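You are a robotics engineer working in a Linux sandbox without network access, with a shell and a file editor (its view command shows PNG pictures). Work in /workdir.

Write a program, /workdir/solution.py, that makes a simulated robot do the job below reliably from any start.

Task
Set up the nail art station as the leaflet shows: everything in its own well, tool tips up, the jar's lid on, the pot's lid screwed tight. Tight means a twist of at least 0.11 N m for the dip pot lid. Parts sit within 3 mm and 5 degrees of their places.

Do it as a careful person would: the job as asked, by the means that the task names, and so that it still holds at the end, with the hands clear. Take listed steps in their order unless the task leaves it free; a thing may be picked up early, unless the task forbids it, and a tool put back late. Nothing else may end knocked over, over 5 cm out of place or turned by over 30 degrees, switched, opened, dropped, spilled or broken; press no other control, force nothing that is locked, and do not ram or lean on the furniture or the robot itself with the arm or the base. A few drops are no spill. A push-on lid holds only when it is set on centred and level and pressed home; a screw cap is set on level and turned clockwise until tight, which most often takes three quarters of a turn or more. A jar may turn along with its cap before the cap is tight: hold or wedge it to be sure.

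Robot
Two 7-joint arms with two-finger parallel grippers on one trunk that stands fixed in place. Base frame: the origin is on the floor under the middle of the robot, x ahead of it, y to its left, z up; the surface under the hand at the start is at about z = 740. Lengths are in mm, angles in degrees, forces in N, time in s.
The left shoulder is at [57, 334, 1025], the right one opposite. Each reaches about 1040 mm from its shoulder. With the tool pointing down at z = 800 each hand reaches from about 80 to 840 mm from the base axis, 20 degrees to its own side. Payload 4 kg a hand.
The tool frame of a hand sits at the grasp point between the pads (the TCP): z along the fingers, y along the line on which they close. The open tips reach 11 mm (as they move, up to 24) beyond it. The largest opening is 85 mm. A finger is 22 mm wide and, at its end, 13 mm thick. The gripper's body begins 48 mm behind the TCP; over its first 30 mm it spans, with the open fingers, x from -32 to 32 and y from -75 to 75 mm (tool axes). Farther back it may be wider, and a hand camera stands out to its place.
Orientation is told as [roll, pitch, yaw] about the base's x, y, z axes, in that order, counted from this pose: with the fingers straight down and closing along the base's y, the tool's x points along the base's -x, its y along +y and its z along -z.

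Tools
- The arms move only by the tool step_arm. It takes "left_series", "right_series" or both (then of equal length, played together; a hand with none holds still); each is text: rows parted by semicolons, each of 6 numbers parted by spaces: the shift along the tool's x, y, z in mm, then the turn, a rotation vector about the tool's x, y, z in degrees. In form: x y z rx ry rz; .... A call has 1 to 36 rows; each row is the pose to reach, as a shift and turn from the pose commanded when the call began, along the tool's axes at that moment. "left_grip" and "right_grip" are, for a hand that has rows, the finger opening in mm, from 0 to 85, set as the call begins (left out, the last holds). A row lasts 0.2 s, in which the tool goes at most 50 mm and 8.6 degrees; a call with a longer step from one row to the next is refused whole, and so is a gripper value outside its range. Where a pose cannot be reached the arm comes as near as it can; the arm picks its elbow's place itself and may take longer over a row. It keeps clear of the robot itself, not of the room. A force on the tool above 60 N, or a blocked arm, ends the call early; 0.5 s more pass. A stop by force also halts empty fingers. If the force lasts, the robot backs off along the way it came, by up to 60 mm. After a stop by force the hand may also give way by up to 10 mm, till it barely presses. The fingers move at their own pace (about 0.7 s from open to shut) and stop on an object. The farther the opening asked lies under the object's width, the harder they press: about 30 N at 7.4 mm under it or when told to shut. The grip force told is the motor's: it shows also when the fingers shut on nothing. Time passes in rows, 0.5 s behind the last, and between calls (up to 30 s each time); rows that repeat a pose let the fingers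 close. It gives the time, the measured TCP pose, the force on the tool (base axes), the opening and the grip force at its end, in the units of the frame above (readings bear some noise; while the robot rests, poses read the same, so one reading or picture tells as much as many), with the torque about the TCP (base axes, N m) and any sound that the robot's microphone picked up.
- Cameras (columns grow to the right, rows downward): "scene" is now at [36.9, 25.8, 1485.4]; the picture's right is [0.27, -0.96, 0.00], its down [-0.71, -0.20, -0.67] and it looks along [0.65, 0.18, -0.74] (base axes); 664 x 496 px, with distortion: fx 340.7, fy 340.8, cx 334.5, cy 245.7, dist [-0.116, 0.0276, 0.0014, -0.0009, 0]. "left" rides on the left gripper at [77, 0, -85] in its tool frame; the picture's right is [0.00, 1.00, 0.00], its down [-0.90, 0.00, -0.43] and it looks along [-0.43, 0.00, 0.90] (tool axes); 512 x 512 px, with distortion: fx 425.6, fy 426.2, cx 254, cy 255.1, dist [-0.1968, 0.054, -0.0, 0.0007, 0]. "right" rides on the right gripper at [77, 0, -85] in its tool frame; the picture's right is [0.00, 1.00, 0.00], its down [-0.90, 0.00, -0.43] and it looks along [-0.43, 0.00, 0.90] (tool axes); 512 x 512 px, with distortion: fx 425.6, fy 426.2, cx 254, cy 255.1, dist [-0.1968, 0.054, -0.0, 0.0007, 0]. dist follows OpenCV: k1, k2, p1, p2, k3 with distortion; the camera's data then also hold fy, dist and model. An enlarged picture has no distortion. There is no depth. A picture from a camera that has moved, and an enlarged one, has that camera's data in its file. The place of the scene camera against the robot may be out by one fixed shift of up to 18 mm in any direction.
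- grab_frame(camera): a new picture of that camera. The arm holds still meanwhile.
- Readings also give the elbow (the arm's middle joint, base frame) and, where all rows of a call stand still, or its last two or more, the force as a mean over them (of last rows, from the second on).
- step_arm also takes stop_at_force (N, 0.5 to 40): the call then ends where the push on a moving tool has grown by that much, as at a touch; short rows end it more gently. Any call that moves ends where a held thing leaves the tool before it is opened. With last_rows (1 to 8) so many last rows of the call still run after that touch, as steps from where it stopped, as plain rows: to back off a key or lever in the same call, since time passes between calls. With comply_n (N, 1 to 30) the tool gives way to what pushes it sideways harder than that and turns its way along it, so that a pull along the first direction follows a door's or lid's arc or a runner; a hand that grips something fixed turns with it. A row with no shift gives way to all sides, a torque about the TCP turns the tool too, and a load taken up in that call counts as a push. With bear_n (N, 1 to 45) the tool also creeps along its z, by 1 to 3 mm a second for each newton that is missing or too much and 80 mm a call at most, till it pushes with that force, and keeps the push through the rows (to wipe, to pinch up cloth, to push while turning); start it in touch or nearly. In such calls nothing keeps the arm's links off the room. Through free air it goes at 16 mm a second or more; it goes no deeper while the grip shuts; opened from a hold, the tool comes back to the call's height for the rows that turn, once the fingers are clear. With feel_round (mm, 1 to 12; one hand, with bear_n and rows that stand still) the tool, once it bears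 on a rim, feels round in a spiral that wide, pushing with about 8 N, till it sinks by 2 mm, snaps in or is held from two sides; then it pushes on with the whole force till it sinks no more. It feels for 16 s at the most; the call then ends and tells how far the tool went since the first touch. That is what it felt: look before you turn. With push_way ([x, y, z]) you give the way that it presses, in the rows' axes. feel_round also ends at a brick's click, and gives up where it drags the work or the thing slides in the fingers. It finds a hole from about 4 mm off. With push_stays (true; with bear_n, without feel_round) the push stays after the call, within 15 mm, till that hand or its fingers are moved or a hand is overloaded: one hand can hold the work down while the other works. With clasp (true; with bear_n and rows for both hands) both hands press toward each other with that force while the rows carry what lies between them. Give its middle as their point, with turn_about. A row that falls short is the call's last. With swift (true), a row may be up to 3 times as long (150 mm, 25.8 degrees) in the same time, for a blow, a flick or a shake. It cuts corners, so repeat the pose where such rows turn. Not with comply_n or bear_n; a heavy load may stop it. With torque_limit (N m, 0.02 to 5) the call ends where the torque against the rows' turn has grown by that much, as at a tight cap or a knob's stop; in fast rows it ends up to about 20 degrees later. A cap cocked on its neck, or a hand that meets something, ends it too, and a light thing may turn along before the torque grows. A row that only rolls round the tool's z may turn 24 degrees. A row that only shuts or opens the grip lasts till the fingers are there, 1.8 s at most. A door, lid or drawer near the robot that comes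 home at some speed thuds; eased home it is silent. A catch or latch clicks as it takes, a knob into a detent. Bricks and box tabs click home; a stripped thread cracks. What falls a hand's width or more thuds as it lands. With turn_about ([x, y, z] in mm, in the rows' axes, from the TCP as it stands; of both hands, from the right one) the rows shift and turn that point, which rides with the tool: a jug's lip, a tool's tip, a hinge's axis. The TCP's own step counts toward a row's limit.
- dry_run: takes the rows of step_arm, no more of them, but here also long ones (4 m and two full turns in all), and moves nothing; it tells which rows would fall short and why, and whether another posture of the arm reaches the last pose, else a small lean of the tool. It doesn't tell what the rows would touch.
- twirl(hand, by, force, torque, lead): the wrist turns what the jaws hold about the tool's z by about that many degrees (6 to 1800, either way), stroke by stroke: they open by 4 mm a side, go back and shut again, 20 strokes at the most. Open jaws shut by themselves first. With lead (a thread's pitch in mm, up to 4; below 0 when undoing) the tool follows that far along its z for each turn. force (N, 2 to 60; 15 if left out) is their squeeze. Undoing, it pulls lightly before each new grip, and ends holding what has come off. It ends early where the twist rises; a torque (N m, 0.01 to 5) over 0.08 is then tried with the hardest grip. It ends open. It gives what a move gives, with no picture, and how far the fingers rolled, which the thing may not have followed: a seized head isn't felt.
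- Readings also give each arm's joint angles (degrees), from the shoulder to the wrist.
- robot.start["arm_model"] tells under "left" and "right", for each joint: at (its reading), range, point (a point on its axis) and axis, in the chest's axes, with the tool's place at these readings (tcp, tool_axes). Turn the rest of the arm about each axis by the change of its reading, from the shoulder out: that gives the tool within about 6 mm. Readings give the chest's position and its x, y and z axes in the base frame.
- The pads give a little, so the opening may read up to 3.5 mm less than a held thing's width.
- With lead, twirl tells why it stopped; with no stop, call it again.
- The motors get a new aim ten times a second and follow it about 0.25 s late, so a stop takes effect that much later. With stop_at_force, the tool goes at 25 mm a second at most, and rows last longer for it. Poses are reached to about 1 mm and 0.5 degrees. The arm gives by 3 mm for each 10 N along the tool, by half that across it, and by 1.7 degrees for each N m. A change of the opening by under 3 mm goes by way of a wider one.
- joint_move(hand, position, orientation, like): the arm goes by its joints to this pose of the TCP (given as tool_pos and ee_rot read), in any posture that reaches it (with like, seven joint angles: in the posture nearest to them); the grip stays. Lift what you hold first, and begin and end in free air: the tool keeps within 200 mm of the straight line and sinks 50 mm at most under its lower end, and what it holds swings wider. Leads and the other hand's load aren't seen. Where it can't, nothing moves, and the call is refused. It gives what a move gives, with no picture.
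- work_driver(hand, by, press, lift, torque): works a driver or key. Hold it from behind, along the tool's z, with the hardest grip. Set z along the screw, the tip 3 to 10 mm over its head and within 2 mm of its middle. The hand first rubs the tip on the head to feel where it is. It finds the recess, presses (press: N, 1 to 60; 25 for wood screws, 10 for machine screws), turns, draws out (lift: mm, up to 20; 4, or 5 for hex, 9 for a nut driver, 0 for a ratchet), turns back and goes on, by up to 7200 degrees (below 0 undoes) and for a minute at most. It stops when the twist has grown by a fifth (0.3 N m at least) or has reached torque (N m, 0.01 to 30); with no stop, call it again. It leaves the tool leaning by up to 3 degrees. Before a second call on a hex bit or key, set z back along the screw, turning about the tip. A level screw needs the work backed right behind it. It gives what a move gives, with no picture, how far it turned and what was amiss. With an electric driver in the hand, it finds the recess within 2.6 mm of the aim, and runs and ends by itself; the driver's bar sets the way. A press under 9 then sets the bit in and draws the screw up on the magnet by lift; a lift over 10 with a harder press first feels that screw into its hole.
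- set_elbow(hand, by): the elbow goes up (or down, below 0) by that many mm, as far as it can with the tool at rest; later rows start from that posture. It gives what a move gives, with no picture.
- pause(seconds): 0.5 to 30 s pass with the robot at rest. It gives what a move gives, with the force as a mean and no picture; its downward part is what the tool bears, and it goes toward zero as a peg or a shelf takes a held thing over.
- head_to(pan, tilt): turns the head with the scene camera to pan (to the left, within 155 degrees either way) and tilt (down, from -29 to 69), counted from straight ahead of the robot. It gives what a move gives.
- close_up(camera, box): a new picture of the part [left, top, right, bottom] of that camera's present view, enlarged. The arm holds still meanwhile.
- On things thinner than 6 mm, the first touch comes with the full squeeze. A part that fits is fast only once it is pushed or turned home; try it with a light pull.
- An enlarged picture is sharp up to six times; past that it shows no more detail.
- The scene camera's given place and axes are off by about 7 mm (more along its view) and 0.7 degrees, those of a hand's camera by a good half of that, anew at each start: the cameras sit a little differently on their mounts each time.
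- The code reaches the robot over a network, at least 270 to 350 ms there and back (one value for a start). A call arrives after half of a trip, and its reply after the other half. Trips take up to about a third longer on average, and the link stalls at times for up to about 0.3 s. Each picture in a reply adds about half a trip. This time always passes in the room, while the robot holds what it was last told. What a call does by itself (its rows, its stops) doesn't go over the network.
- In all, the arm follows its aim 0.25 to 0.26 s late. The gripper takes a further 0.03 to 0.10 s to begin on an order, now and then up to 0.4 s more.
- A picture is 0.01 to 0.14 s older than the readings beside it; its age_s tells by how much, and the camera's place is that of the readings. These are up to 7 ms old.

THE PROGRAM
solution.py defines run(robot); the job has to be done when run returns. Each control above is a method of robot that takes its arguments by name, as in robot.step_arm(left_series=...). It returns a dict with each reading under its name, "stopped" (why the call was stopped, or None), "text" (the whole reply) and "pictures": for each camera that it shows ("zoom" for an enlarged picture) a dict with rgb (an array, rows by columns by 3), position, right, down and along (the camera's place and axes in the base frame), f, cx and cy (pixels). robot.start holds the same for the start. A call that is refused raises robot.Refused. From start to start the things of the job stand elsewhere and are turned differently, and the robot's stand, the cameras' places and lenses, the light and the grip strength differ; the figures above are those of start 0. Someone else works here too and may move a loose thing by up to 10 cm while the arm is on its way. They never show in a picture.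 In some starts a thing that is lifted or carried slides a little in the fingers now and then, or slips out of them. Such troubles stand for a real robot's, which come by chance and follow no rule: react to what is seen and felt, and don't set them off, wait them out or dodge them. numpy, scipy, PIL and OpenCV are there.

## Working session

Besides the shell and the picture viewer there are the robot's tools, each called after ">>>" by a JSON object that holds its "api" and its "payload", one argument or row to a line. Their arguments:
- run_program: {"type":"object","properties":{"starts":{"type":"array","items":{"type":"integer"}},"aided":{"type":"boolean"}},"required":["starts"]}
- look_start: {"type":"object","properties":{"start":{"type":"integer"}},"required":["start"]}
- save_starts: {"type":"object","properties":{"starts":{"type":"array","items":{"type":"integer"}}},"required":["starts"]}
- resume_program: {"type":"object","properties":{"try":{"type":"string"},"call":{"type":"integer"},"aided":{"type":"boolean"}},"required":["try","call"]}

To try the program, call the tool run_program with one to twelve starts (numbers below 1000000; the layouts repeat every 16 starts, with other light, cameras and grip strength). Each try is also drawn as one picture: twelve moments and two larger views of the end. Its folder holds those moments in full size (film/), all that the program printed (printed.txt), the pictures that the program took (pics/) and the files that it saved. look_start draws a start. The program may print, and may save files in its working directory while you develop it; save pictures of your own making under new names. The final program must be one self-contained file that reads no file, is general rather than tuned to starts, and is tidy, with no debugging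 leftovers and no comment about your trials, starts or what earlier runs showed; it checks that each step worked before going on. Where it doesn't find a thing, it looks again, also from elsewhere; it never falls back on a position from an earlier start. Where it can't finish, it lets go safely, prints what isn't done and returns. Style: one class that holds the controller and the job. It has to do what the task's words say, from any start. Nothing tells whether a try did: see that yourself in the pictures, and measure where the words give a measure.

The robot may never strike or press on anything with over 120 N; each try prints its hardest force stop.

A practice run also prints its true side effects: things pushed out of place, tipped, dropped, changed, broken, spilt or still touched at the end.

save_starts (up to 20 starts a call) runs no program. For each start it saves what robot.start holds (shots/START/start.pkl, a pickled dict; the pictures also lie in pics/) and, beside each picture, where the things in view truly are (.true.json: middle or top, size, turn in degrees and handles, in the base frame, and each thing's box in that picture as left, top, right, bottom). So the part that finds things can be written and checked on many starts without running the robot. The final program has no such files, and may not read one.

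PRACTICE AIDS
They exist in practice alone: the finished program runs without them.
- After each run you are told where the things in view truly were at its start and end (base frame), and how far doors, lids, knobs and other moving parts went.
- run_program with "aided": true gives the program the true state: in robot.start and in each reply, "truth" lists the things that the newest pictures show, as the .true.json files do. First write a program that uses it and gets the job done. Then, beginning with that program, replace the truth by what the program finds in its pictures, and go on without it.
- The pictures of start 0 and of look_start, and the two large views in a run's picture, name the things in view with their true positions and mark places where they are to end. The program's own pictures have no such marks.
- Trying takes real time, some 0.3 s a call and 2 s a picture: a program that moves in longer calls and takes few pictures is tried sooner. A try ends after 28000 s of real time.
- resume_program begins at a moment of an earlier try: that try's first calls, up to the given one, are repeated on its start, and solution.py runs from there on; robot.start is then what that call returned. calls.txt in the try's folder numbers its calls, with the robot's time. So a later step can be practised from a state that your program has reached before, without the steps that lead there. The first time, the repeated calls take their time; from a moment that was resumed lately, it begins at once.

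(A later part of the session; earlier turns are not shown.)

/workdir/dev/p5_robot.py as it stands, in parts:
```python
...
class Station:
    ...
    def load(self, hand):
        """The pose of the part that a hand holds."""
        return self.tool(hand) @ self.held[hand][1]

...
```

```bash
cd /workdir/dev; cat p2_parts.py p4_hand.py; ls ../runs/*/trace.txt | wc -l
```

```text
# ------------------------------------------------------------------------------- the station

DESK = 740.0        # the desk's height until it has been measured
WORK_AREA = (230, 920, -540, 680)
TOP = 34.0          # the organiser's height
WELLS = {           # middle, half size and depth of each well in the organiser's frame
    "jar": (-32.3, 40.4, 27.2, 20), "pot": (-110.0, 40.4, 26.3, 22),
    "saucer": (107.3, -39.8, 29.2, 7), "cocoa": (39.6, -41.6, 16.2, 18),
    "jade": (-12.4, -41.5, 16.3, 18), "ivory": (-64.4, -41.5, 16.3, 18),
    "amber": (-118.0, -41.5, 18.7, 18), "flat brush": (119.6, 45.2, 4.9, 27.5),
    "striping brush": (79.6, 45.2, 4.9, 27.5), "marbling tool": (39.6, 45.2, 4.9, 27.5),
}
ORGANISER = part(
    [solid("wood", rectangle(0, 150, 80), rectangle(TOP, 150, 80))],
    [rectangle(TOP, size, size, (x, y)) if name in ("pot", "jade", "ivory") else ring(TOP, size, 2, (x, y))
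     for name, (x, y, size, _) in WELLS.items()], square=True)
LEAFLET = part([solid("paper", rectangle(0, 210, 1.5), rectangle(265, 210, 1.5, (0, 135)))], square=True)
REST = part([solid(None, rectangle(0, 36, 56), rectangle(18, 36, 56))])


def sunk(organiser, points):
    """How deep the deepest of these points lies in the desk or the organiser, with some leeway at edges."""
    x, y, z = np.moveaxis(apply(inv(organiser), points), -1, 0)
    surface = TOP * ((abs(x) < 147) & (abs(y) < 77))
    for a, b, size, depth in WELLS.values():
        surface = surface - depth * (np.maximum(abs(x - a), abs(y - b)) < size + 3)
    return (surface - z).max(-1)


def bottle(colour, cap, size, power):
    body = lathe(colour, (4, size, power), (27.5, size, power), (33, size - 1.4, power), (36.4, 11.5))
    return part([body, lathe(cap, (36.4, 10.85), (73, 9.7), (76, 9))], [ring(76, 9)], square=power > 2,
                tips=43, width=21, period=90 if power > 2 else None, holds=((17, 2 * size), (50, 21), (66, 20)))


def tool(colour, length, period=None):
    head = [lathe("steel", (100, 3.9), (105, 3.8), (118, 2.3)), lathe(None, (118, 1.5), (length, 1))]
    return part([lathe(colour, (0, 2.8), (2, 3.9), (100, 3.9)), *head],
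                tips=77, width=8, period=period, holds=((48, 8), (12, 8), (30, 8), (66, 8), (88, 8)))


# tips: how far above its underside a part is gripped, and width: how wide it is there.
# holds: such heights and widths for a grip from the side or from below; the first is its waist.
# period: the turn after which it looks the same in the leaflet (None: any turn).
PARTS = {
    "jar": part([lathe("purple", (0, 25.3), (1.2, 26), (58, 26))], [ring(58, 26)], mouth=ring(58, 23.1),
                tinted=0.7, tips=34, width=52, period=None, holds=((14, 52), (29, 52), (44, 52))),
    "pot": part([lathe("teal", (0, 24.1, 5), (1.6, 25, 5), (50.5, 25, 5), (54.4, 22.4, 5)),
                 lathe("teal", (54.4, 19.4), (64, 19.4))], [ring(64, 19.4), ring(63.5, 17.5)],
                square=True, tips=32, width=50, period=180, holds=((14, 50), (28, 50), (42, 50))),
    "jar lid": part([lathe("beech", (7.4, 27), (12.7, 27)), lathe("beech", (12.7, 6.7), (28.5, 8), (30, 5.7)),
                     lathe(None, (0, 22), (7.4, 22.8))],
                    [ring(12.7, 27)], tips=16.5, width=16, period=None, holds=((10, 54), (22, 16))),
    "pot lid": part([lathe("pink", (0, 23.8), (12.3, 23.8), (14, 22.7))], [ring(14, 22.7)],
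                    mouth=ring(0, 21), tips=3.5, width=47, period=None, holds=((6, 47),)),
    "saucer": part([lathe("cream", (2, 28.3), (18, 28.3))], [ring(18, 28.3)], mouth=ring(18, 24.9),
                   tips=11, width=56, period=360, holds=((9, 56),)),
    "cocoa": bottle("brown", "white", 15, 2),
    "jade": bottle("green", "white", 15, 4.1),
    "ivory": bottle("cream", "black", 15, 4.1),
    "amber": bottle("orange", "black", 17.5, 2),
    "flat brush": tool("yellow", 131, 180),
    "striping brush": tool("blue", 140),
    "marbling tool": tool("red", 134),
}
LABELS = [np.array([(-15, y, 26), (15, y, 26), (15, y, 48.5), (-15, y, 48.5)]) for y in (-25, 25)]
CLOSED_POT = part([PARTS["pot"].solids[0], lathe("pink", (55, 23.8), (67.3, 23.8), (69, 22.7))],
                  [ring(69, 22.7), *LABELS], square=True, tips=32, width=50, period=180, holds=((14, 50),))
BRISTLES = part([solid("brown", ring(117, 2.15), oval(123, 3.65, 1.35), oval(131, 3.85, 0.7))], [oval(131, 3.85, 0.7)])
TOOLS = ("flat brush", "striping brush", "marbling tool")
PIVOT = shift(z=14)     # the point about which a tool leans in its hole
SQUARE_BOTTLES = ("jade", "ivory")
LIDS = {"jar lid": ("jar", 51.0), "pot lid": ("pot", 55.0)}     # what each closes, and at which height

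# ---------------------------------------------------------------------------- hands and arms

SIDES = {"left": 1, "right": -1}
OTHER = {"left": "right", "right": "left"}
DOWN = np.diag([-1.0, 1.0, -1.0, 1.0])
MOUNT = shift(77, 0, -85) @ turn(y=-25.5) @ turn(z=90)      # a hand camera's pose by the drawing
UPPER_ARM, FOREARM, WRIST = 421.0, 314.0, 310.0
STEEP = 60      # the most that a hand leans when it sets a part down upright


def hand_pose(point, yaw, lean=0.0):
    """Fingers down, or leaning so that they point away from the camera's side."""
    return shift(*point) @ turn(z=yaw) @ turn(y=-lean) @ DOWN


def fingertip(width):
    """How far the fingertips reach beyond the grasp point at this opening."""
    return np.sqrt(57.5 ** 2 - (width / 2 - 5.5) ** 2) - 33


@lru_cache(maxsize=None)
def grasp_on(name, yaw, lean=0, hold=None):
    """A hand's pose in a part's frame: on its upper end, or across it at a hold (a height and its width)."""
    model, slant = PARTS[name], np.radians(abs(lean))
    if hold:
        return hand_pose([0, 0, hold[0]], yaw, lean) @ shift(z=8 - fingertip(hold[1]))
    height = max(model.tips + 8, 2.5 + 8 * np.cos(slant) + 11 * np.sin(slant))
    return hand_pose([0, 0, height], yaw, lean) @ shift(z=8 - fingertip(model.width))


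@lru_cache
def hand_solids(width):
    """The hand's bodies at this opening; the four of the fingers come first."""
    tip, half = fingertip(width), width / 2
    pad = (11, [(half, tip), (half + 9, tip), (half + 14, tip - 12), (half + 14, tip - 38), (half, tip - 38)])
    links = (19, [(half + 1, tip - 40), (half + 17, tip - 28), (half + 32, tip - 50), (66, -72), (8, -80)])
    fingers = [solid(None, [(x, side * y, z) for x in (-depth, depth) for y, z in profile])
               for depth, profile in (pad, links) for side in (-1, 1)]
    return [*fingers, solid(None, rectangle(-48, 32, 45), rectangle(-78, 38, 68), rectangle(-100, 40, 68)),
            solid(None, rectangle(-68, 32, 48, (64, 0)), rectangle(-130, 36, 48, (68, 0))),
            solid(None, ring(-100, 50)[::5], ring(-WRIST - 45, 50)[::5])]


def hand_bodies(width):
    return hand_solids(int(np.clip(round(width), 0, 85)))


def lookout(pose):
    """The pose from which a hand looks at what it is about to grip, or has let go of."""
    return pose @ shift(z=-100)


def posture(shoulder, pose):
    """For an arm with its elbow up: how far it is stretched, and its wrist's bend and roll.

    The roll runs from 0 to 360 between the last joint's stops.
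    """
    span = apply(pose, [0, 0, -WRIST]) - shoulder
    stretch = norm(span)
    along = span / stretch
    rising = UP - along * along[2]
    near = (UPPER_ARM ** 2 - FOREARM ** 2 + stretch ** 2) / (2 * stretch)
    forearm = span - near * along - np.sqrt(max(UPPER_ARM ** 2 - near ** 2, 0)) * rising / norm(rising)
    pivot = np.cross(forearm, pose[:3, 2]) @ pose[:3, :3]
    return stretch, angle_between(forearm, pose[:3, 2]), np.degrees(np.arctan2(-pivot[0], pivot[1])) % 360


def strain(shoulder, pose):
    """How awkward a pose is for an arm: infinite where it is out of reach."""
    stretch, bend, roll = posture(shoulder, pose)
    from_trunk = norm(apply(pose, [0, 0, -WRIST])[:2])
    if not (280 < stretch < 715 and 12 < bend < 108 and 25 < roll < 335 and from_trunk > 250):
        return np.inf
    return (8 * ((roll - 180) / 120) ** 2 + max(stretch - 680, 0) / 4 + max(330 - stretch, 0) / 4
            + max(25 - bend, 0))


def drawn_in(shoulder, pose):
    """A pose with the fingers down that is near this one, and no harder to reach."""
    spot = min(apply(pose, [[0, 0, 0], [0, 0, -WRIST]]), key=lambda spot: norm((spot - shoulder)[:2]))
    return hand_pose([*spot[:2], pose[2, 3]], attitude_of(pose)[0])


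def attitude_of(pose):
    """A hand's yaw, pitch and roll, counted from fingers down."""
    return Rotation.from_matrix((pose @ DOWN)[:3, :3]).as_euler("ZYX", degrees=True)


def between(start, end, count, extra=0.0):
    """So many poses on the way from start to end, with an extra turn about the vertical."""
    first = attitude_of(start)
    change = wrap(attitude_of(end) - first) + [extra, 0, 0]
    poses = []
    for share in np.arange(1, count + 1) / count:
        pose = shift(*(start[:3, 3] + share * (end[:3, 3] - start[:3, 3])))
        pose[:3, :3] = Rotation.from_euler("ZYX", first + share * change, degrees=True).as_matrix()
        poses.append(pose @ DOWN)
    return poses


def line(start, end, pace=40.0, extra=0.0):
    """The rows from start to end, none longer than pace."""
    swing = norm(wrap(attitude_of(end) - attitude_of(start)) + [extra, 0, 0])
    count = max(norm(end[:3, 3] - start[:3, 3]) / pace, swing / 7.5, 1)
    return between(start, end, int(np.ceil(count - 1e-6)), extra)


135
```

```bash
cd /workdir; grep -H "lower pot lid" runs/*/trace.txt | sed 's/runs\///; s/\/trace.txt:/ /' | awk '{print $1,$2,$8,$9,$10}' | column -c 200; 
```

```text
bash: column: command not found
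```

```bash
cd /workdir; grep -H " twirl " runs/*/trace.txt | sed 's/runs\///; s/\/trace.txt:/ /' | awk '{print $6}' | sort -n | tr '\n' ' '; echo; for f in runs/043_start152/pics/{124,127,129,134,146}_right.json; do python3 -c "
import json,sys
d=json.load(open('$f')); print({k:d[k] for k in d if k in('position','along','age_s')})"; done; cd dev; sed -n 1,60p v.py
```

```text
-310.00 stopped=the 512.00 512.00 512.00 512.00 512.00 512.00 512.00 522.00 522.00 522.00 522.00 522.00 522.00 522.00 522.00 522.00 526.00 526.00 526.00 526.00 527.00 528.00 528.00 528.00 528.00 529.00 529.00 529.00 529.00 530.00 531.00 531.00 532.00 532.00 532.00 532.00 532.00 532.00 532.00 532.00 532.00 532.00 532.00 532.00 532.00 532.00 532.00 532.00 532.00 532.00 532.00 532.00 533.00 533.00 536.00 539.00 539.00 539.00 539.00 541.00 541.00 541.00 541.00 541.00 541.00 542.00 542.00 542.00 542.00 542.00 542.00 542.00 542.00 542.00 542.00 542.00 542.00 542.00 542.00 543.00 543.00 543.00 543.00 543.00 543.00 543.00 543.00 547.00 548.00 548.00 548.00 548.00 552.00 553.00 940.00 
{'position': [691.0, -257.5, 948.7], 'along': [-0.4332, -0.0016, -0.9013], 'age_s': 0.042}
{'position': [687.1, -257.4, 874.2], 'along': [-0.4316, 0.0056, -0.9021], 'age_s': 0.046}
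{'position': [688.3, -256.4, 849.4], 'along': [-0.4315, 0.0056, -0.9021], 'age_s': 0.016}
{'position': [444.7, 206.3, 990.8], 'along': [-0.2126, -0.3686, -0.9049], 'age_s': 0.031}
{'position': [406.2, 216.0, 987.1], 'along': [-0.0041, -0.4288, -0.9034], 'age_s': 0.038}
import pickle,time,json,sys
for f in ('p1_model','p2_parts','p3_vision','p4_hand','p5_robot'):
    exec(compile(open('/workdir/dev/%s.py'%f).read(),'/workdir/dev/%s.py'%f,'exec'))
NAMES={'wipes jar':'jar','dip pot':'pot','wipes jar lid':'jar lid','dip pot lid':'pot lid','mixing saucer':'saucer','cocoa polish bottle':'cocoa','jade polish bottle':'jade','ivory polish bottle':'ivory','amber polish bottle':'amber','flat brush':'flat brush','striping brush':'striping brush','marbling tool':'marbling tool','desk organiser':'organiser'}
def true_poses(truth):
    out={}
    for t in truth:
        n=NAMES.get(t['name'])
        if n is None: continue
        h=t['size'][2]
        if t['tilt']>80 and n in PARTS and n in TOOLS:
            out[n]=shift(*t['centre'])@turn(z=t['yaw']+90)@turn(y=90)@shift(z=-h/2)
        else: out[n]=shift(*t['centre'])@turn(z=t['yaw'])@shift(z=-h/2)
    return out
def draw(img,view,model,pose,col=(0,255,0),blockers=()):
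    e=outline(view,model,pose,blockers)
    for p in project(view,apply(pose,e.points)):
        if 0<=p[0]<img.shape[1] and 0<=p[1]<img.shape[0]: img[int(round(min(p[1],img.shape[0]-1))),int(round(min(p[0],img.shape[1]-1)))]=col
def model_of(n): return ORGANISER if n=='organiser' else PARTS[n]
def mock(s):
    return Station(SimpleNamespace(Refused=KeyError,start=pickle.load(open(f'/workdir/shots/{s%16}/start.pkl','rb'))))
def f_(v):
    return str(np.round(v[:3,3],1).tolist())+'@%.1f'%bearing(v[:,0] if v[2,2]>.7 else v[:,2])

from PIL import Image
import glob
def load_pic(path):
    j=json.load(open(path[:-4]+'.json')); j['rgb']=np.array(Image.open(path).convert('RGB')); return j
def snaps(run):
    all_=pickle.load(open(f'/workdir/runs/{run}/snaps.pkl','rb'))
    files=sorted((f for f in glob.glob(f'/workdir/runs/{run}/pics/*.png') if not f.split('/')[-1].startswith('000')),key=lambda f:int(f.split('/')[-1].split('_')[0]))
    k=len(files)-sum(len(s['views']) for s in all_)
    for s in all_:
        for v in s['views']: v['path']=files[k]; k+=1
    return all_
def restore(run,snap):
    st=mock(int(run.split('start')[1])); vars(st).update(pickle.loads(snap['state'])); fresh(st)
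    n=snap['n']; k=len(snap['views']); views=[]
    for i,v in enumerate(snap['views']):
        p=v['path']
        view=make_view(load_pic(p),v['pose'],st.bare_desk(v['pose'])); view.blockers=[(solid(None,c),q,m) for c,q,m in v['blockers']]; view.path=p; views.append(view)
    return st,views

def fresh(st):
    st.models=dict(PARTS)
    if 'pot lid' in st.seated: st.models['pot']=CLOSED_POT
```

```bash
cd /workdir; grep -H "lower pot lid" runs/*/trace.txt | sed 's/runs\///; s/\/trace.txt:/ /' | awk '{printf "%s:%s ", $1,$8}'; echo; echo; grep -H "load pot lid" runs/*/trace.txt | sed 's/runs\///; s/\/trace.txt:/ /' | awk '{print $1,$8,$9,$10,$11,$12,$13,$14,$15,$16}' | tail -70
```

```text
011_start1:5.41 011_start3:5.34 011_start8:9.04 011_start8:7.84 011_start8:7.74 011_start8:8.35 011_start8:5.35 012_start10:5.48 012_start2:9.00 012_start2:8.71 012_start2:5.41 012_start3:5.17 012_start5:4.85 012_start6:5.70 012_start7:5.16 013_start1:12.99 013_start1:8.20 013_start1:8.30 013_start1:8.82 013_start1:8.24 013_start1:7.68 013_start1:7.33 013_start1:7.88 013_start1:8.51 013_start1:7.38 013_start1:7.51 013_start1:6.91 013_start1:7.08 013_start1:7.24 013_start1:7.20 013_start1:6.50 013_start1:7.97 013_start1:7.47 013_start1:7.47 013_start1:7.43 013_start1:6.97 013_start1:10.28 013_start1:10.48 013_start1:8.40 013_start1:10.73 013_start1:8.40 013_start1:8.50 013_start1:8.79 013_start1:8.50 013_start1:9.77 013_start1:9.76 013_start1:9.67 013_start1:9.67 013_start1:9.57 013_start1:9.77 013_start1:9.68 013_start1:9.77 013_start1:11.19 013_start1:8.39 013_start1:8.60 013_start1:8.50 013_start1:8.30 013_start1:11.01 013_start1:8.29 013_start1:7.99 013_start1:12.18 013_start1:8.10 013_start1:8.20 013_start1:8.10 013_start1:8.20 013_start1:9.10 013_start1:8.70 013_start1:8.70 013_start1:8.80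 013_start1:9.10 013_start1:9.30 013_start1:9.20 013_start1:8.99 013_start1:8.93 013_start1:9.13 013_start1:9.24 013_start1:8.64 013_start1:8.94 013_start13:7.31 013_start13:7.30 013_start13:7.40 013_start15:13.61 013_start15:8.50 013_start15:8.50 013_start15:8.94 013_start15:9.04 013_start15:8.94 013_start15:8.84 013_start15:9.04 013_start15:9.17 013_start15:9.57 013_start15:9.07 013_start15:8.91 013_start15:8.51 013_start15:9.36 013_start15:9.31 013_start15:9.51 013_start15:9.18 013_start15:8.98 013_start15:8.78 013_start15:9.38 013_start15:9.18 013_start15:11.00 013_start15:8.40 013_start15:8.49 013_start15:10.12 013_start15:10.13 013_start15:10.02 013_start15:10.12 013_start15:10.12 013_start15:10.11 013_start15:10.01 013_start15:9.91 013_start15:9.71 013_start15:10.01 013_start15:10.01 013_start15:10.01 013_start15:9.79 013_start15:9.86 013_start15:9.46 013_start15:9.97 013_start15:10.07 013_start15:9.96 013_start15:11.50 013_start15:8.40 013_start15:8.20 013_start15:9.91 013_start15:9.81 013_start15:9.81 013_start15:9.91 013_start15:9.91 013_start15:10.04 013_start15:10.55 013_start15:7.90 013_start15:7.79 013_start15:8.00 013_start15:8.10 013_start15:8.00 013_start15:8.20 013_start15:8.80 013_start15:8.70 013_start15:8.60 013_start15:8.80 013_start15:8.90 013_start4:12.81 013_start4:8.30 013_start4:8.40 013_start4:4.23 013_start5:12.08 013_start5:8.50 013_start5:8.50 013_start5:12.05 013_start5:8.10 013_start5:8.50 013_start5:8.30 013_start5:8.40 013_start5:12.37 013_start5:8.20 013_start5:8.19 013_start5:8.19 013_start5:8.09 013_start5:8.29 013_start5:8.39 013_start5:8.19 013_start5:10.97 013_start5:8.41 013_start5:8.50 013_start5:8.40 013_start5:8.60 013_start5:12.17 013_start5:8.40 013_start5:8.50 013_start5:10.83 013_start5:8.60 013_start5:8.40 013_start5:8.30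 013_start5:8.60 013_start5:11.22 013_start5:8.41 013_start5:8.20 013_start5:8.31 013_start5:8.10 013_start5:8.51 013_start5:8.41 013_start5:8.30 013_start5:10.43 013_start5:8.40 013_start5:8.50 013_start5:8.50 013_start5:8.49 013_start5:12.72 013_start5:8.61 013_start5:8.50 013_start5:11.33 013_start5:8.20 013_start5:8.40 013_start5:8.50 013_start5:8.50 013_start5:11.19 013_start5:8.80 013_start5:8.70 013_start5:8.80 013_start5:8.60 013_start5:8.40 013_start5:8.60 013_start5:8.60 013_start5:9.82 013_start5:10.22 013_start5:9.92 013_start5:10.03 013_start5:10.33 014_start17:8.09 014_start17:4.99 014_start22:4.88 014_start24:8.19 014_start24:8.18 014_start24:8.19 014_start24:4.91 014_start27:8.32 014_start27:8.22 014_start27:5.13 014_start28:4.89 014_start29:4.66 014_start30:5.44 015_start24:6.00 015_start31:5.28 015_start33:4.62 015_start34:5.08 015_start35:5.01 015_start36:8.96 015_start36:4.96 015_start46:6.19 016_start37:8.16 016_start37:9.08 016_start37:5.07 016_start39:5.25 016_start44:4.83 016_start45:5.76 016_start48:5.10 016_start56:5.83 016_start62:5.75 016_start9:5.10 017_start50:5.40 017_start51:5.13 017_start52:5.18 017_start53:4.36 017_start55:5.50 017_start58:5.09 017_start59:4.88 017_start60:7.49 017_start60:5.79 018_start64:5.12 018_start65:5.28 018_start66:8.81 018_start66:5.82 018_start67:5.03 018_start68:8.41 018_start68:4.61 018_start70:5.73 018_start72:8.23 018_start72:7.43 018_start72:4.53 018_start74:7.48 018_start74:5.40 018_start75:8.55 018_start75:5.75 018_start77:5.46 018_start78:5.22 018_start79:8.44 018_start79:5.04 019_start80:8.58 019_start80:5.18 019_start81:5.29 019_start82:9.30 019_start82:6.10 019_start83:5.59 019_start84:5.17 019_start85:5.54 019_start86:8.34 019_start86:5.34 019_start87:5.64 019_start88:8.08 019_start88:8.38 019_start88:7.98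 019_start88:5.17 019_start89:4.70 019_start90:4.92 019_start92:8.66 019_start92:4.96 024_start192:5.60 024_start193:4.92 024_start194:5.29 024_start195:5.33 024_start196:5.27 024_start197:5.19 024_start198:6.04 024_start200:5.82 024_start202:5.34 024_start204:5.12 024_start206:5.18 036_start199:8.28 036_start199:4.98 036_start409:8.15 036_start409:8.16 036_start409:4.95 036_start416:4.99 036_start420:6.03 036_start432:5.94 036_start438:5.27 036_start489:4.58 036_start496:5.29 036_start512:5.25 036_start555:5.69 036_start589:5.07 036_start598:4.92 037_start199:5.25 037_start446:5.57 037_start470:5.65 037_start484:8.63 037_start484:5.13 037_start488:5.38 037_start491:9.43 037_start491:9.03 037_start491:9.23 037_start491:5.86 037_start561:8.13 037_start561:5.12 037_start582:5.20 

018_start74 [0.6, 0.1, -1.3] [-0.1, 0.1, -0.1] err[-0.2, -0.4, 1.0]
018_start74 [1.6, 0.1, -1.6] [0.1, -0.4, 0.0] err[-0.8, 0.1, 0.1]
018_start75 [0.9, -0.0, -1.7] [-0.2, -0.1, 0.1] err[0.0, 0.4, 1.4]
018_start77 [1.0, 0.5, -1.0] [0.1, 0.1, 0.1] err[-0.7, -0.8, 0.8]
018_start78 [0.6, -0.0, -0.9] [0.2, 0.2, 0.1] err[-0.4, 0.1, 1.2]
018_start78 [1.3, 0.3, -1.3] [0.1, 0.5, 0.1] err[-0.8, -0.8, 0.5]
018_start79 [0.5, 0.1, -1.5] [-0.1, -0.0, 0.0] err[-0.6, 0.2, 0.3]
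019_start80 [0.3, 0.4, -1.1] [0.0, 0.1, 0.1] err[-0.3, -0.9, 0.5]
019_start80 [0.5, 0.1, -0.8] [0.0, 0.1, 0.0] err[-0.5, 0.2, 0.3]
019_start81 [0.6, 0.1, -0.8] [-0.1, 0.4, -0.3] err[-0.8, 0.4, 0.9]
019_start81 [0.7, 0.1, -0.7] [-0.0, -0.0, 0.2] err[-1.2, -0.1, 0.9]
019_start82 [0.7, -0.3, -1.8] [-0.1, 0.1, 0.1] err[-0.4, -0.2, 0.3]
019_start83 [0.5, 0.3, -1.1] [0.1, 0.3, -0.0] err[-0.2, -0.3, 0.8]
019_start84 [0.6, -0.1, -0.9] [-0.1, 0.2, 0.0] err[-1.0, 0.2, -0.0]
019_start85 [0.6, 0.2, -1.7] [-0.2, 0.0, -0.2] err[-0.1, -0.1, 0.3]
019_start86 [0.5, -0.0, -1.3] [0.0, -0.4, 0.0] err[-0.4, -0.7, 0.6]
019_start86 [0.5, 0.3, -0.4] [0.1, -0.1, 0.1] err[-0.5, -0.2, 0.4]
019_start87 [0.9, 0.0, -1.5] [0.0, -0.0, 0.0] err[-0.2, -0.8, 0.5]
019_start88 [0.8, -0.2, -1.6] [-0.2, 0.2, -0.0] err[-0.1, -0.1, 1.5]
019_start88 [0.1, 0.0, -0.2] [-0.1, -0.7, -0.2] err[0.2, -0.1, 0.7]
019_start89 [0.7, 0.5, -1.1] [0.1, -0.1, -0.1] err[-0.5, -0.2, 1.0]
019_start90 [1.0, 0.6, -1.4] [-0.0, 0.3, -0.0] err[-0.7, -1.1, 1.1]
019_start90 [1.0, -0.1, -1.0] [-0.0, -0.4, 0.0] err[-0.1, 1.1, 0.3]
019_start92 [0.2, 0.1, -0.5] [0.0, 0.4, 0.1] err[-0.5, -0.3, 0.2]
019_start92 [0.3, -0.0, -0.7] [0.1, -0.1, 0.0] err[-1.1, 0.4, 1.2]
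024_start192 [-0.3, 0.3, -0.9] [-0.0, 0.2, 0.0] err[-0.2, -0.8, 1.1]
024_start192 [0.2, -0.0, -0.9] [0.1, 0.3, 0.1] err[-0.4, 0.5, 1.1]
024_start193 [0.5, -0.2, -0.8] [0.1, -0.3, 0.1] err[-1.2, 0.4, 1.1]
024_start194 [0.5, 0.1, -1.1] [-0.1, 0.2, 0.1] err[-0.2, 0.1, 1.0]
024_start195 [0.5, 0.2, -1.1] [-0.0, 0.2, -0.2] err[0.1, -0.4, 1.1]
024_start196 [0.5, 0.1, -1.1] [-0.1, 0.2, -0.1] err[-0.7, 0.3, 0.6]
024_start197 [0.5, 0.3, -0.7] [-0.0, 0.1, -0.2] err[-0.3, -0.8, 0.7]
024_start198 [0.4, 0.3, -1.3] [-0.1, -0.0, -0.1] err[-0.3, -1.1, 0.3]
024_start198 [0.2, 0.0, -1.2] [0.0, -0.1, 0.0] err[0.1, 0.3, 0.1]
024_start200 [0.6, -0.5, -4.3] [-0.1, -0.2, 0.1] err[-0.6, 0.0, 0.5]
024_start202 [0.4, 0.1, -1.1] [0.2, 0.2, -0.0] err[-0.7, -0.8, -0.1]
024_start202 [0.7, -0.2, -0.7] [0.2, -0.0, 0.1] err[-0.3, 0.4, 0.4]
024_start204 [0.3, 0.4, -0.9] [0.1, 1.0, 0.3] err[-0.1, -0.3, -0.4]
024_start204 [1.2, -0.0, -1.5] [0.0, -0.1, 0.1] err[-0.4, -0.2, 0.9]
024_start206 [0.5, 0.3, -1.2] [-0.1, 0.2, 0.1] err[-0.9, -0.5, 1.1]
024_start206 [0.3, 0.2, -0.7] [0.1, 0.2, -0.1] err[-0.9, 0.3, 0.8]
036_start199 [0.4, 0.0, -1.2] [0.1, 0.4, 0.0] err[-0.2, -0.3, 0.9]
036_start409 [0.7, 0.0, -1.0] [-0.2, -0.1, -0.1] err[-0.3, 0.4, 1.0]
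036_start416 [0.2, -0.4, -0.8] [0.0, 0.1, 0.1] err[-0.8, 0.4, 0.8]
036_start416 [0.7, 0.3, -0.9] [0.0, -0.6, 0.2] err[-0.6, -0.2, 0.3]
036_start420 [-0.0, -0.2, -0.5] [0.1, -0.5, -0.2] err[-0.1, 0.7, 0.3]
036_start432 [0.6, 0.2, -0.7] [-0.1, 0.4, -0.0] err[-0.2, -0.6, 1.7]
036_start432 [0.6, 0.1, -0.6] [-0.1, -0.5, -0.2] err[-1.2, 0.2, -0.1]
036_start438 [0.6, -0.2, -1.5] [-0.1, 0.2, -0.1] err[-1.1, 0.3, 0.4]
036_start438 [0.4, 0.0, -0.6] [0.2, 0.0, -0.0] err[-0.0, 0.7, 1.4]
036_start489 [0.8, 0.2, -1.3] [-0.0, 0.2, 0.1] err[-1.1, 0.9, 0.9]
036_start496 [0.6, 0.2, -1.2] [-0.3, 0.3, -0.1] err[0.3, -0.2, 0.7]
036_start496 [0.7, 0.0, -1.1] [0.2, 0.3, -0.0] err[-0.5, 0.1, 0.6]
036_start512 [0.5, 0.0, -1.2] [-0.2, 0.2, -0.2] err[-0.3, -0.0, 0.5]
036_start512 [1.0, -0.0, -1.0] [0.1, 0.2, -0.0] err[-1.0, -0.1, 0.6]
036_start555 [-0.2, -0.2, -0.8] [0.2, 0.0, -0.0] err[-0.6, -0.3, 0.1]
036_start589 [-0.0, 0.1, -0.9] [0.0, 0.2, -0.1] err[-0.7, -0.3, 1.6]
036_start598 [0.5, -0.0, -1.4] [0.1, 0.2, 0.1] err[-0.5, -0.1, 0.4]
036_start598 [0.4, 0.2, -0.8] [0.1, -0.7, 0.1] err[-0.3, -0.1, 0.9]
037_start199 [0.2, -0.0, -1.0] [-0.1, 0.2, -0.1] err[-0.9, 0.2, 0.7]
037_start446 [0.4, -0.1, -0.9] [0.1, 0.3, 0.1] err[-0.5, -0.1, -0.0]
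037_start446 [0.4, 0.1, -0.8] [0.1, 0.2, 0.0] err[-0.7, -0.2, -0.2]
037_start470 [0.9, 0.2, -0.8] [-0.1, -0.2, 0.1] err[-1.2, 0.1, 0.2]
037_start484 [0.2, 0.1, -0.9] [-0.2, -0.1, -0.0] err[-1.6, 0.6, 0.4]
037_start488 [0.4, -0.2, -0.7] [0.0, -0.4, -0.0] err[-0.8, -1.5, 0.4]
037_start491 [1.1, 0.2, -1.1] [-0.1, -0.7, -0.1] err[-0.3, -0.7, 0.2]
037_start491 [0.1, -0.0, -0.2] [-0.0, 0.6, -0.1] err[-0.2, -0.1, 0.9]
037_start561 [0.2, -0.2, -0.9] [0.2, -0.2, 0.0] err[0.3, -0.1, 0.9]
037_start582 [0.6, 0.4, -1.3] [0.0, 0.3, 0.1] err[-0.8, -0.9, 0.6]
037_start582 [0.7, 0.1, -1.1] [0.2, -0.1, -0.0] err[-0.9, -0.1, 0.8]
```

```bash
cd /workdir; cat runs/0[12345]*/printed.txt | grep -i "lid" | sed 's/^[0-9]* //' | sort | uniq -c | sort -rn | head -30; grep -h "SETBACK.*lid" runs/0[1-4]*/trace.txt | cut -d' ' -f4- | cut -c1-110 | sort | uniq -c | sort -rn | head -30
```

```text
      7 jar lid it was moved
      3 SETBACK pot lid the pot does not sit in its place @check<put_away
      3 SETBACK pot lid the arm fell short @settle<travel<reach_out<set_down<put_aside<recover
      2 pot lid it was moved
      2 not done: ['jar', 'pot', 'jar lid', 'pot lid', 'saucer', 'cocoa', 'jade', 'ivory', 'amber', 'flat brush', 'striping brush', 'marbling tool']
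      2 jar lid it is not where it was
      2 SETBACK pot lid the pot was not seen @sight_vessel<line_up<insert<screw<put_away
      2 SETBACK pot lid stopped in row 1 (right hand): the force on the tool passed its limit at 61 N (the readings are from after the stop); the commanded pose is now the measured one @move<settle<travel<reach_out<set_down<put_aside<recover
      2 Not done: jar, pot, jar lid, pot lid, saucer, cocoa, jade, ivory, amber, flat brush, striping brush, marbling tool.
      2 Could not put away (pot lid) - it was moved
      2 Could not put away (jar lid) - it was moved
      1 not done: ['pot', 'pot lid']
      1 not done: ['pot', 'pot lid', 'jade', 'ivory', 'flat brush', 'striping brush', 'marbling tool']
      1 not done: ['pot', 'pot lid', 'flat brush']
      1 not done: ['pot lid']
      1 not done: ['pot lid', 'saucer', 'cocoa', 'jade', 'flat brush', 'striping brush']
      1 not done: ['jar', 'jar lid', 'pot lid', 'saucer', 'jade', 'ivory', 'marbling tool']
      1 not done: ['jar', 'jar lid', 'pot lid', 'saucer', 'cocoa', 'jade', 'striping brush', 'marbling tool']
      1 not done: ['jar lid', 'pot lid', 'jade', 'ivory', 'flat brush', 'striping brush']
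      1 not done: ['jar lid', 'pot lid', 'cocoa', 'jade', 'amber', 'flat brush', 'striping brush', 'marbling tool']
      1 not done: ['jar lid', 'pot lid', 'cocoa', 'amber', 'flat brush', 'marbling tool']
      1 jar lid the jar lid does not sit in its place
      1 jar lid no hand can get hold of it
      1 jar lid it was not found
      1 jar lid it did not go in
      1 SETBACK pot lid the arm fell short @settle<travel<reach_out<seek<pick<put_away
      1 SETBACK pot lid stopped in row 1 (right hand): the force on the tool passed its limit at 62 N (the readings are from after the stop); the commanded pose is now the measured one @move<settle<travel<reach_out<set_down<put_aside<recover
      1 SETBACK pot lid it was not found @seek<pick<put_away
      1 SETBACK pot lid it is not where it was @sight<sight<pick<put_away
      1 SETBACK pot lid it could not be lined up with its place @line_up<insert<screw<put_away
      9 SETBACK pot lid it did not go in @insert<screw<put_away
      7 SETBACK jar lid it was moved @pick<put_away
      6 SETBACK jar lid dropped @drop<line_up<insert<put_away
      5 SETBACK pot lid dropped @drop<line_up<insert<screw<put_away
      5 SETBACK jar lid it was not found @seek<pick<put_away
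      4 SETBACK pot lid the arm fell short @settle<travel<reach_out<set_down<put_aside<recover
      4 SETBACK jar lid it did not go in @insert<put_away
      4 SETBACK jar lid dropped @play<travel<reach_out<line_up<insert<put_away<put_away
      3 SETBACK pot lid the pot was not seen @sight_vessel<line_up<line_up<insert<screw<put_away
      3 SETBACK pot lid the pot does not sit in its place @check<put_away
      3 SETBACK jar lid it is not where it was @sight<sight<pick<put_away
      2 SETBACK pot lid the pot was not seen @sight_vessel<line_up<insert<screw<put_away
      2 SETBACK pot lid stopped in row 1 (right hand): the force on the tool passed its limit at 61 N (the readings ar
      2 SETBACK pot lid it was not found @seek<pick<put_away
      2 SETBACK pot lid it was moved @pick<put_away
      2 SETBACK pot lid it is not where it was @sight<sight<pick<put_away
      2 SETBACK pot lid dropped @play<travel<reach_out<set_down<put_aside<put_away<put_away
      1 SETBACK pot lid the fingers met something on their way @pick<put_away
      1 SETBACK pot lid the arm fell short @settle<travel<reach_out<seek<pick<put_away
      1 SETBACK pot lid stopped in row 1 (right hand): the force on the tool passed its limit at 62 N (the readings ar
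      1 SETBACK pot lid no hand can get hold of it @choose<choose<pick<put_away
      1 SETBACK pot lid it did not screw down tight @screw<put_away
      1 SETBACK pot lid it could not be lined up with its place @line_up<insert<screw<put_away
      1 SETBACK pot lid dropped @play<travel<reach_out<line_up<insert<screw<put_away<put_away
      1 SETBACK jar lid the jar lid does not sit in its place @check<put_away
      1 SETBACK jar lid the fingers did not close on it properly @close<close<hand_over<hand_over<put_away
      1 SETBACK jar lid the arm fell short @settle<travel<reach_out<set_down<put_aside<recover
      1 SETBACK jar lid no hand can get hold of it @choose<choose<pick<put_away
```

```bash
cd /workdir/dev; grep -n "^def " p3_vision.py p1_model.py; sed -n '/^def refine(/,/^def search/p' p3_vision.py; cat exp5.py
```

```text
p3_vision.py:17:def make_view(picture, pose, ground):
p3_vision.py:31:def greyish(colours, tint):
p3_vision.py:36:def desk_colour(view, ground):
p3_vision.py:47:def camera_pose(picture):
p3_vision.py:54:def project(view, points):
p3_vision.py:67:def pixels_per_mm(view, point):
p3_vision.py:71:def in_picture(view, pixels, margin=2.0):
p3_vision.py:75:def sample(image, pixels):
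p3_vision.py:83:def likeness(view, colour):
p3_vision.py:101:def hidden(eye, points, blockers):
p3_vision.py:120:def outline(view, model, pose, blockers=()):
p3_vision.py:154:def shown_share(view, model, pose, blockers):
p3_vision.py:160:def contrast(one, other):
p3_vision.py:164:def scores(view, model, edges, world, inset):
p3_vision.py:184:def measure(view, edges, pose, reach):
p3_vision.py:204:def misfit(marks, pose, swell):
p3_vision.py:210:def solve(residuals, weight, start, spread, scale, rounds=3):
p3_vision.py:224:def refine(views, model, posed, spread, reach, blockers=()):
p3_vision.py:250:def grade(model, edges, marks, pose, swell):
p3_vision.py:260:def about_middle(model, pose, vector):
p3_vision.py:266:def refine_level(views, model, pose, blockers=(), reach=5.0, rise=0.01):
p3_vision.py:273:def polish(views, model, pose, blockers=(), reach=5.0, rise=0.01):
p3_vision.py:282:def refine_freely(views, model, pose, blockers=(), reach=4.0, tilt=5.0):
p3_vision.py:287:def refine_leaning(views, model, pose, blockers):
p3_vision.py:300:def probes(body, attitude):
p3_vision.py:306:def ratings(view, model, attitude, spots, blockers=()):
p3_vision.py:318:def distinct(guesses, keep):
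p3_vision.py:328:def search(view, model, attitudes, spots, blockers=(), keep=4):
p3_vision.py:344:def plan_of(views, colour, spots):
p3_vision.py:349:def desk_spots(views, height):
p3_vision.py:358:def stencil(views, colour, spots, inner, outer, keep=3, yaws=range(0, 180, 4), border=cv2.BORDER_CONSTANT):
p3_vision.py:383:def around(point, reach):
p3_vision.py:387:def sheet(area, pitch, height):
p3_vision.py:393:def girth(model):
p3_vision.py:397:def lying(model, pose):
p3_vision.py:402:def find_upright(views, model, area, height, blockers):
p3_vision.py:410:def find_lying(views, model, area, height, blockers):
p3_vision.py:420:def patches(views, model, area, floor, blockers):
p3_vision.py:442:def all_attitudes(model):
p3_vision.py:452:def find_anyhow(views, model, cloud, organiser, blockers):
p3_vision.py:472:def end_over_end(model, pose):
p3_vision.py:477:def right_way_up(views, model, fit, blockers):
p3_vision.py:496:def best_of(fits):
p3_vision.py:500:def surest(fits):
p3_vision.py:505:def dots_turn(view, pose):
p3_vision.py:521:def foot_turn(view, pose):
p3_vision.py:536:def bristles_turn(view, pose):
p3_vision.py:550:def slit_turn(view, pose):
p1_model.py:29:def shift(x=0.0, y=0.0, z=0.0):
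p1_model.py:35:def turn(x=0.0, y=0.0, z=0.0):
p1_model.py:42:def step(vector):
p1_model.py:47:def vector_of(pose):
p1_model.py:51:def apply(pose, points):
p1_model.py:55:def wrap(angle, period=360.0):
p1_model.py:59:def bearing(way):
p1_model.py:63:def angle_between(a, b):
p1_model.py:67:def tilt_of(pose):
p1_model.py:71:def levelled(pose):
p1_model.py:78:def ramp(value, zero, one):
p1_model.py:82:def grid(reach, pitch):
p1_model.py:92:def ring(z, size, power=2.0, centre=(0.0, 0.0)):
p1_model.py:100:def oval(z, half_x, half_y):
p1_model.py:104:def rectangle(z, half_x, half_y, centre=(0.0, 0.0)):
p1_model.py:109:def solid(colour, *loops):
p1_model.py:119:def lathe(colour, *profile):
p1_model.py:123:def skin(body):
p1_model.py:132:def part(solids, rims=(), square=False, mouth=None, tinted=1.0, **facts):
p1_model.py:144:def gap(bodies, pose, points):
def refine(views, model, posed, spread, reach, blockers=()):
    """Fits a part's edges to the pictures from so many mm off.  posed(unknowns) gives its pose.

    One more unknown stands for how much thinner or thicker blur and shading make the part look.
    """
    unknowns = np.zeros(len(spread) + 1)
    pose = posed(unknowns[:-1])
    for share, least in ((1.0, 3.5), (0.7, 3.0), (0.45, 2.5), (0.25, 2.0), (0.1, 2.0)):
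        shown = [(view, outline(view, model, pose, blockers)) for view in views]
        shown = [(view, edges) for view, edges in shown
                 if in_picture(view, project(view, apply(pose, edges.points))).sum() >= 12]
        if not shown:
            return SimpleNamespace(pose=pose, score=0.0, support=0.0)
        pixels = [max(share * reach * pixels_per_mm(view, pose[:3, 3]), least) for view, _ in shown]
        marks = [measure(view, edges, pose, far) for (view, edges), far in zip(shown, pixels)]
        unknowns = solve(lambda u: np.concatenate([misfit(some, posed(u[:-1]), u[-1]) for some in marks]),
                         np.concatenate([some.weight for some in marks]), unknowns, [*spread, 0.2],
                         max(max(pixels) / 5, 0.45), rounds=2)
        pose = posed(unknowns[:-1])
    colour, support, share = np.transpose([grade(model, edges, some, pose, np.clip(unknowns[-1], -0.8, 0.8))
                                           for (_, edges), some in zip(shown, marks)])
    colour, support = (np.average(values, weights=share) for values in (colour, support))
    enough = ramp(share.max(), 0.08, 0.3)
    return SimpleNamespace(pose=pose, score=np.sqrt(support * colour) * enough, support=support * enough)


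def grade(model, edges, marks, pose, swell):
    """How well a fit's colours and edges agree with the picture, and how much of it shows: 0 to 1."""
    view, world = marks.view, apply(pose, edges.points)
    seen = max(in_picture(view, project(view, world)).sum(), 1)
    scale = pixels_per_mm(view, world.mean(0))
    close = ramp(abs(misfit(marks, pose, swell)), max(1.6, 0.8 * scale), max(0.8, 0.4 * scale))
    colour = scores(view, model, edges, world[None], max(1.8, 1.3 * scale))[0][0] * len(world) / seen
    return min(colour / model.tinted, 1.0), (marks.weight * close).sum() / seen, seen / min(edges.whole, 250)


def about_middle(model, pose, vector):
    """The pose shifted, and turned about the part's middle, along the axes of its frame of reference."""
    middle = apply(pose, [0, 0, model.height / 2])
    return shift(*middle) @ step(vector) @ shift(*-middle) @ pose


def refine_level(views, model, pose, blockers=(), reach=5.0, rise=0.01):
    """Fits a part that rests on something level, whose height is known to within rise."""
    swivel = 10 if model.square or abs(pose[2, 2]) < 0.99 else 0.01
    return refine(views, model, lambda u: about_middle(model, pose, [*u[:3], 0, 0, u[3]]),
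                  [2 * reach, 2 * reach, rise, swivel], reach, blockers)


def polish(views, model, pose, blockers=(), reach=5.0, rise=0.01):
    """The best of several level fits that begin close together, since edges side by side can trap one."""
    fits = [refine_level(views, model, pose, blockers, reach, rise)]
    if fits[0].support < 0.85:
        fits += [refine_level(views, model, shift(*nudge) @ fits[0].pose, blockers, 2.5, rise)
                 for nudge in ring(0, 3)[::8]]
    return max(fits, key=lambda fit: fit.score + fit.support)


def refine_freely(views, model, pose, blockers=(), reach=4.0, tilt=5.0):
    return refine(views, model, lambda u: about_middle(model, pose, u),
                  [2 * reach] * 3 + [tilt] * 3, reach, blockers)


def refine_leaning(views, model, pose, blockers):
    """Fits a tool that stands in a hole, upright or leaning on its side."""
    def fit_from(lean):
        return refine(views, model, lambda u: pose @ PIVOT @ step([*u[:2], 0, *(lean + u[2:]), 0]) @ inv(PIVOT),
                      [0.6, 0.6, 2, 2], 4.0, blockers)

    fit = fit_from(np.zeros(2))
    if fit.support < 0.9:
        leaning = surest(fit_from(lean) for lean in ring(0, 3)[::5, :2])
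        fit = leaning if leaning.support > fit.support + 0.05 else fit
    return fit


def probes(body, attitude):
    """A few points within a body in this attitude."""
    spokes = body.corners[::len(body.corners) // 7] - body.middle
    return apply(attitude, body.middle + np.vstack([0.4 * spokes, 0.88 * spokes]))


def ratings(view, model, attitude, spots, blockers=()):
    """How well a part in this attitude matches the picture at each of these spots, which lie close together."""
    edges = outline(view, model, shift(*spots.mean(0)) @ attitude, blockers)
    if len(edges.points) < 0.25 * edges.whole:
        return np.zeros(len(spots))
    thin = slice(None, None, max(len(edges.points) // int(1.5 * model.radius + 20), 1))
    edges = SimpleNamespace(points=edges.points[thin], normals=edges.normals[thin], owners=edges.owners[thin])
    inset = max(2.5 * pixels_per_mm(view, spots.mean(0) + apply(attitude, model.solids[0].middle)), 2.0)
    colour, edge = scores(view, model, edges, spots[:, None] + apply(attitude, edges.points), inset)
    return colour * (0.5 + edge)


def distinct(guesses, keep):
    """So many of the best rated poses, leaving out those that are much like a better one."""
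    chosen = []
    for _, pose in sorted(guesses, key=lambda guess: -guess[0]):
        gaps = (vector_of(inv(other) @ pose) for other in chosen)
        if len(chosen) < keep and all(norm(apart[:3]) > 12 or norm(apart[3:]) > 20 for apart in gaps):
            chosen.append(pose)
    return chosen


def search(view, model, attitudes, spots, blockers=(), keep=4):


class Lean(Dev):
    limit=10
    def release(s,hand):
        name=s.held[hand][0]; done=s.__dict__.setdefault('leant',set())
        if name in TOOLS and name not in done and tilt_of(s.load(hand))<3:
            done.add(name); a=np.random.default_rng(int(s.readings['t']*10)).uniform(0,6.283)
            s.move(hand,s.load(hand)@PIVOT@turn(4.2*np.cos(a),4.2*np.sin(a),0)@inv(PIVOT)@inv(s.held[hand][1]))
            s.note('forced lean',name,s.readings[hand+'_contact_force'])
        super().release(hand)
    def true_up(s,name):
        s.note('TRUE UP',name,tilt_of(s.places[name]),s.askew(name,s.places[name])); super().true_up(name)
    def check(s,hand,name):
        super().check(hand,name)
        if name in TOOLS: s.note('lean',name,tilt_of(s.places[name]),'true',s.robot.truth.get(name,{}).get('tilt'))
Dev_=Dev; Dev=Lean
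```

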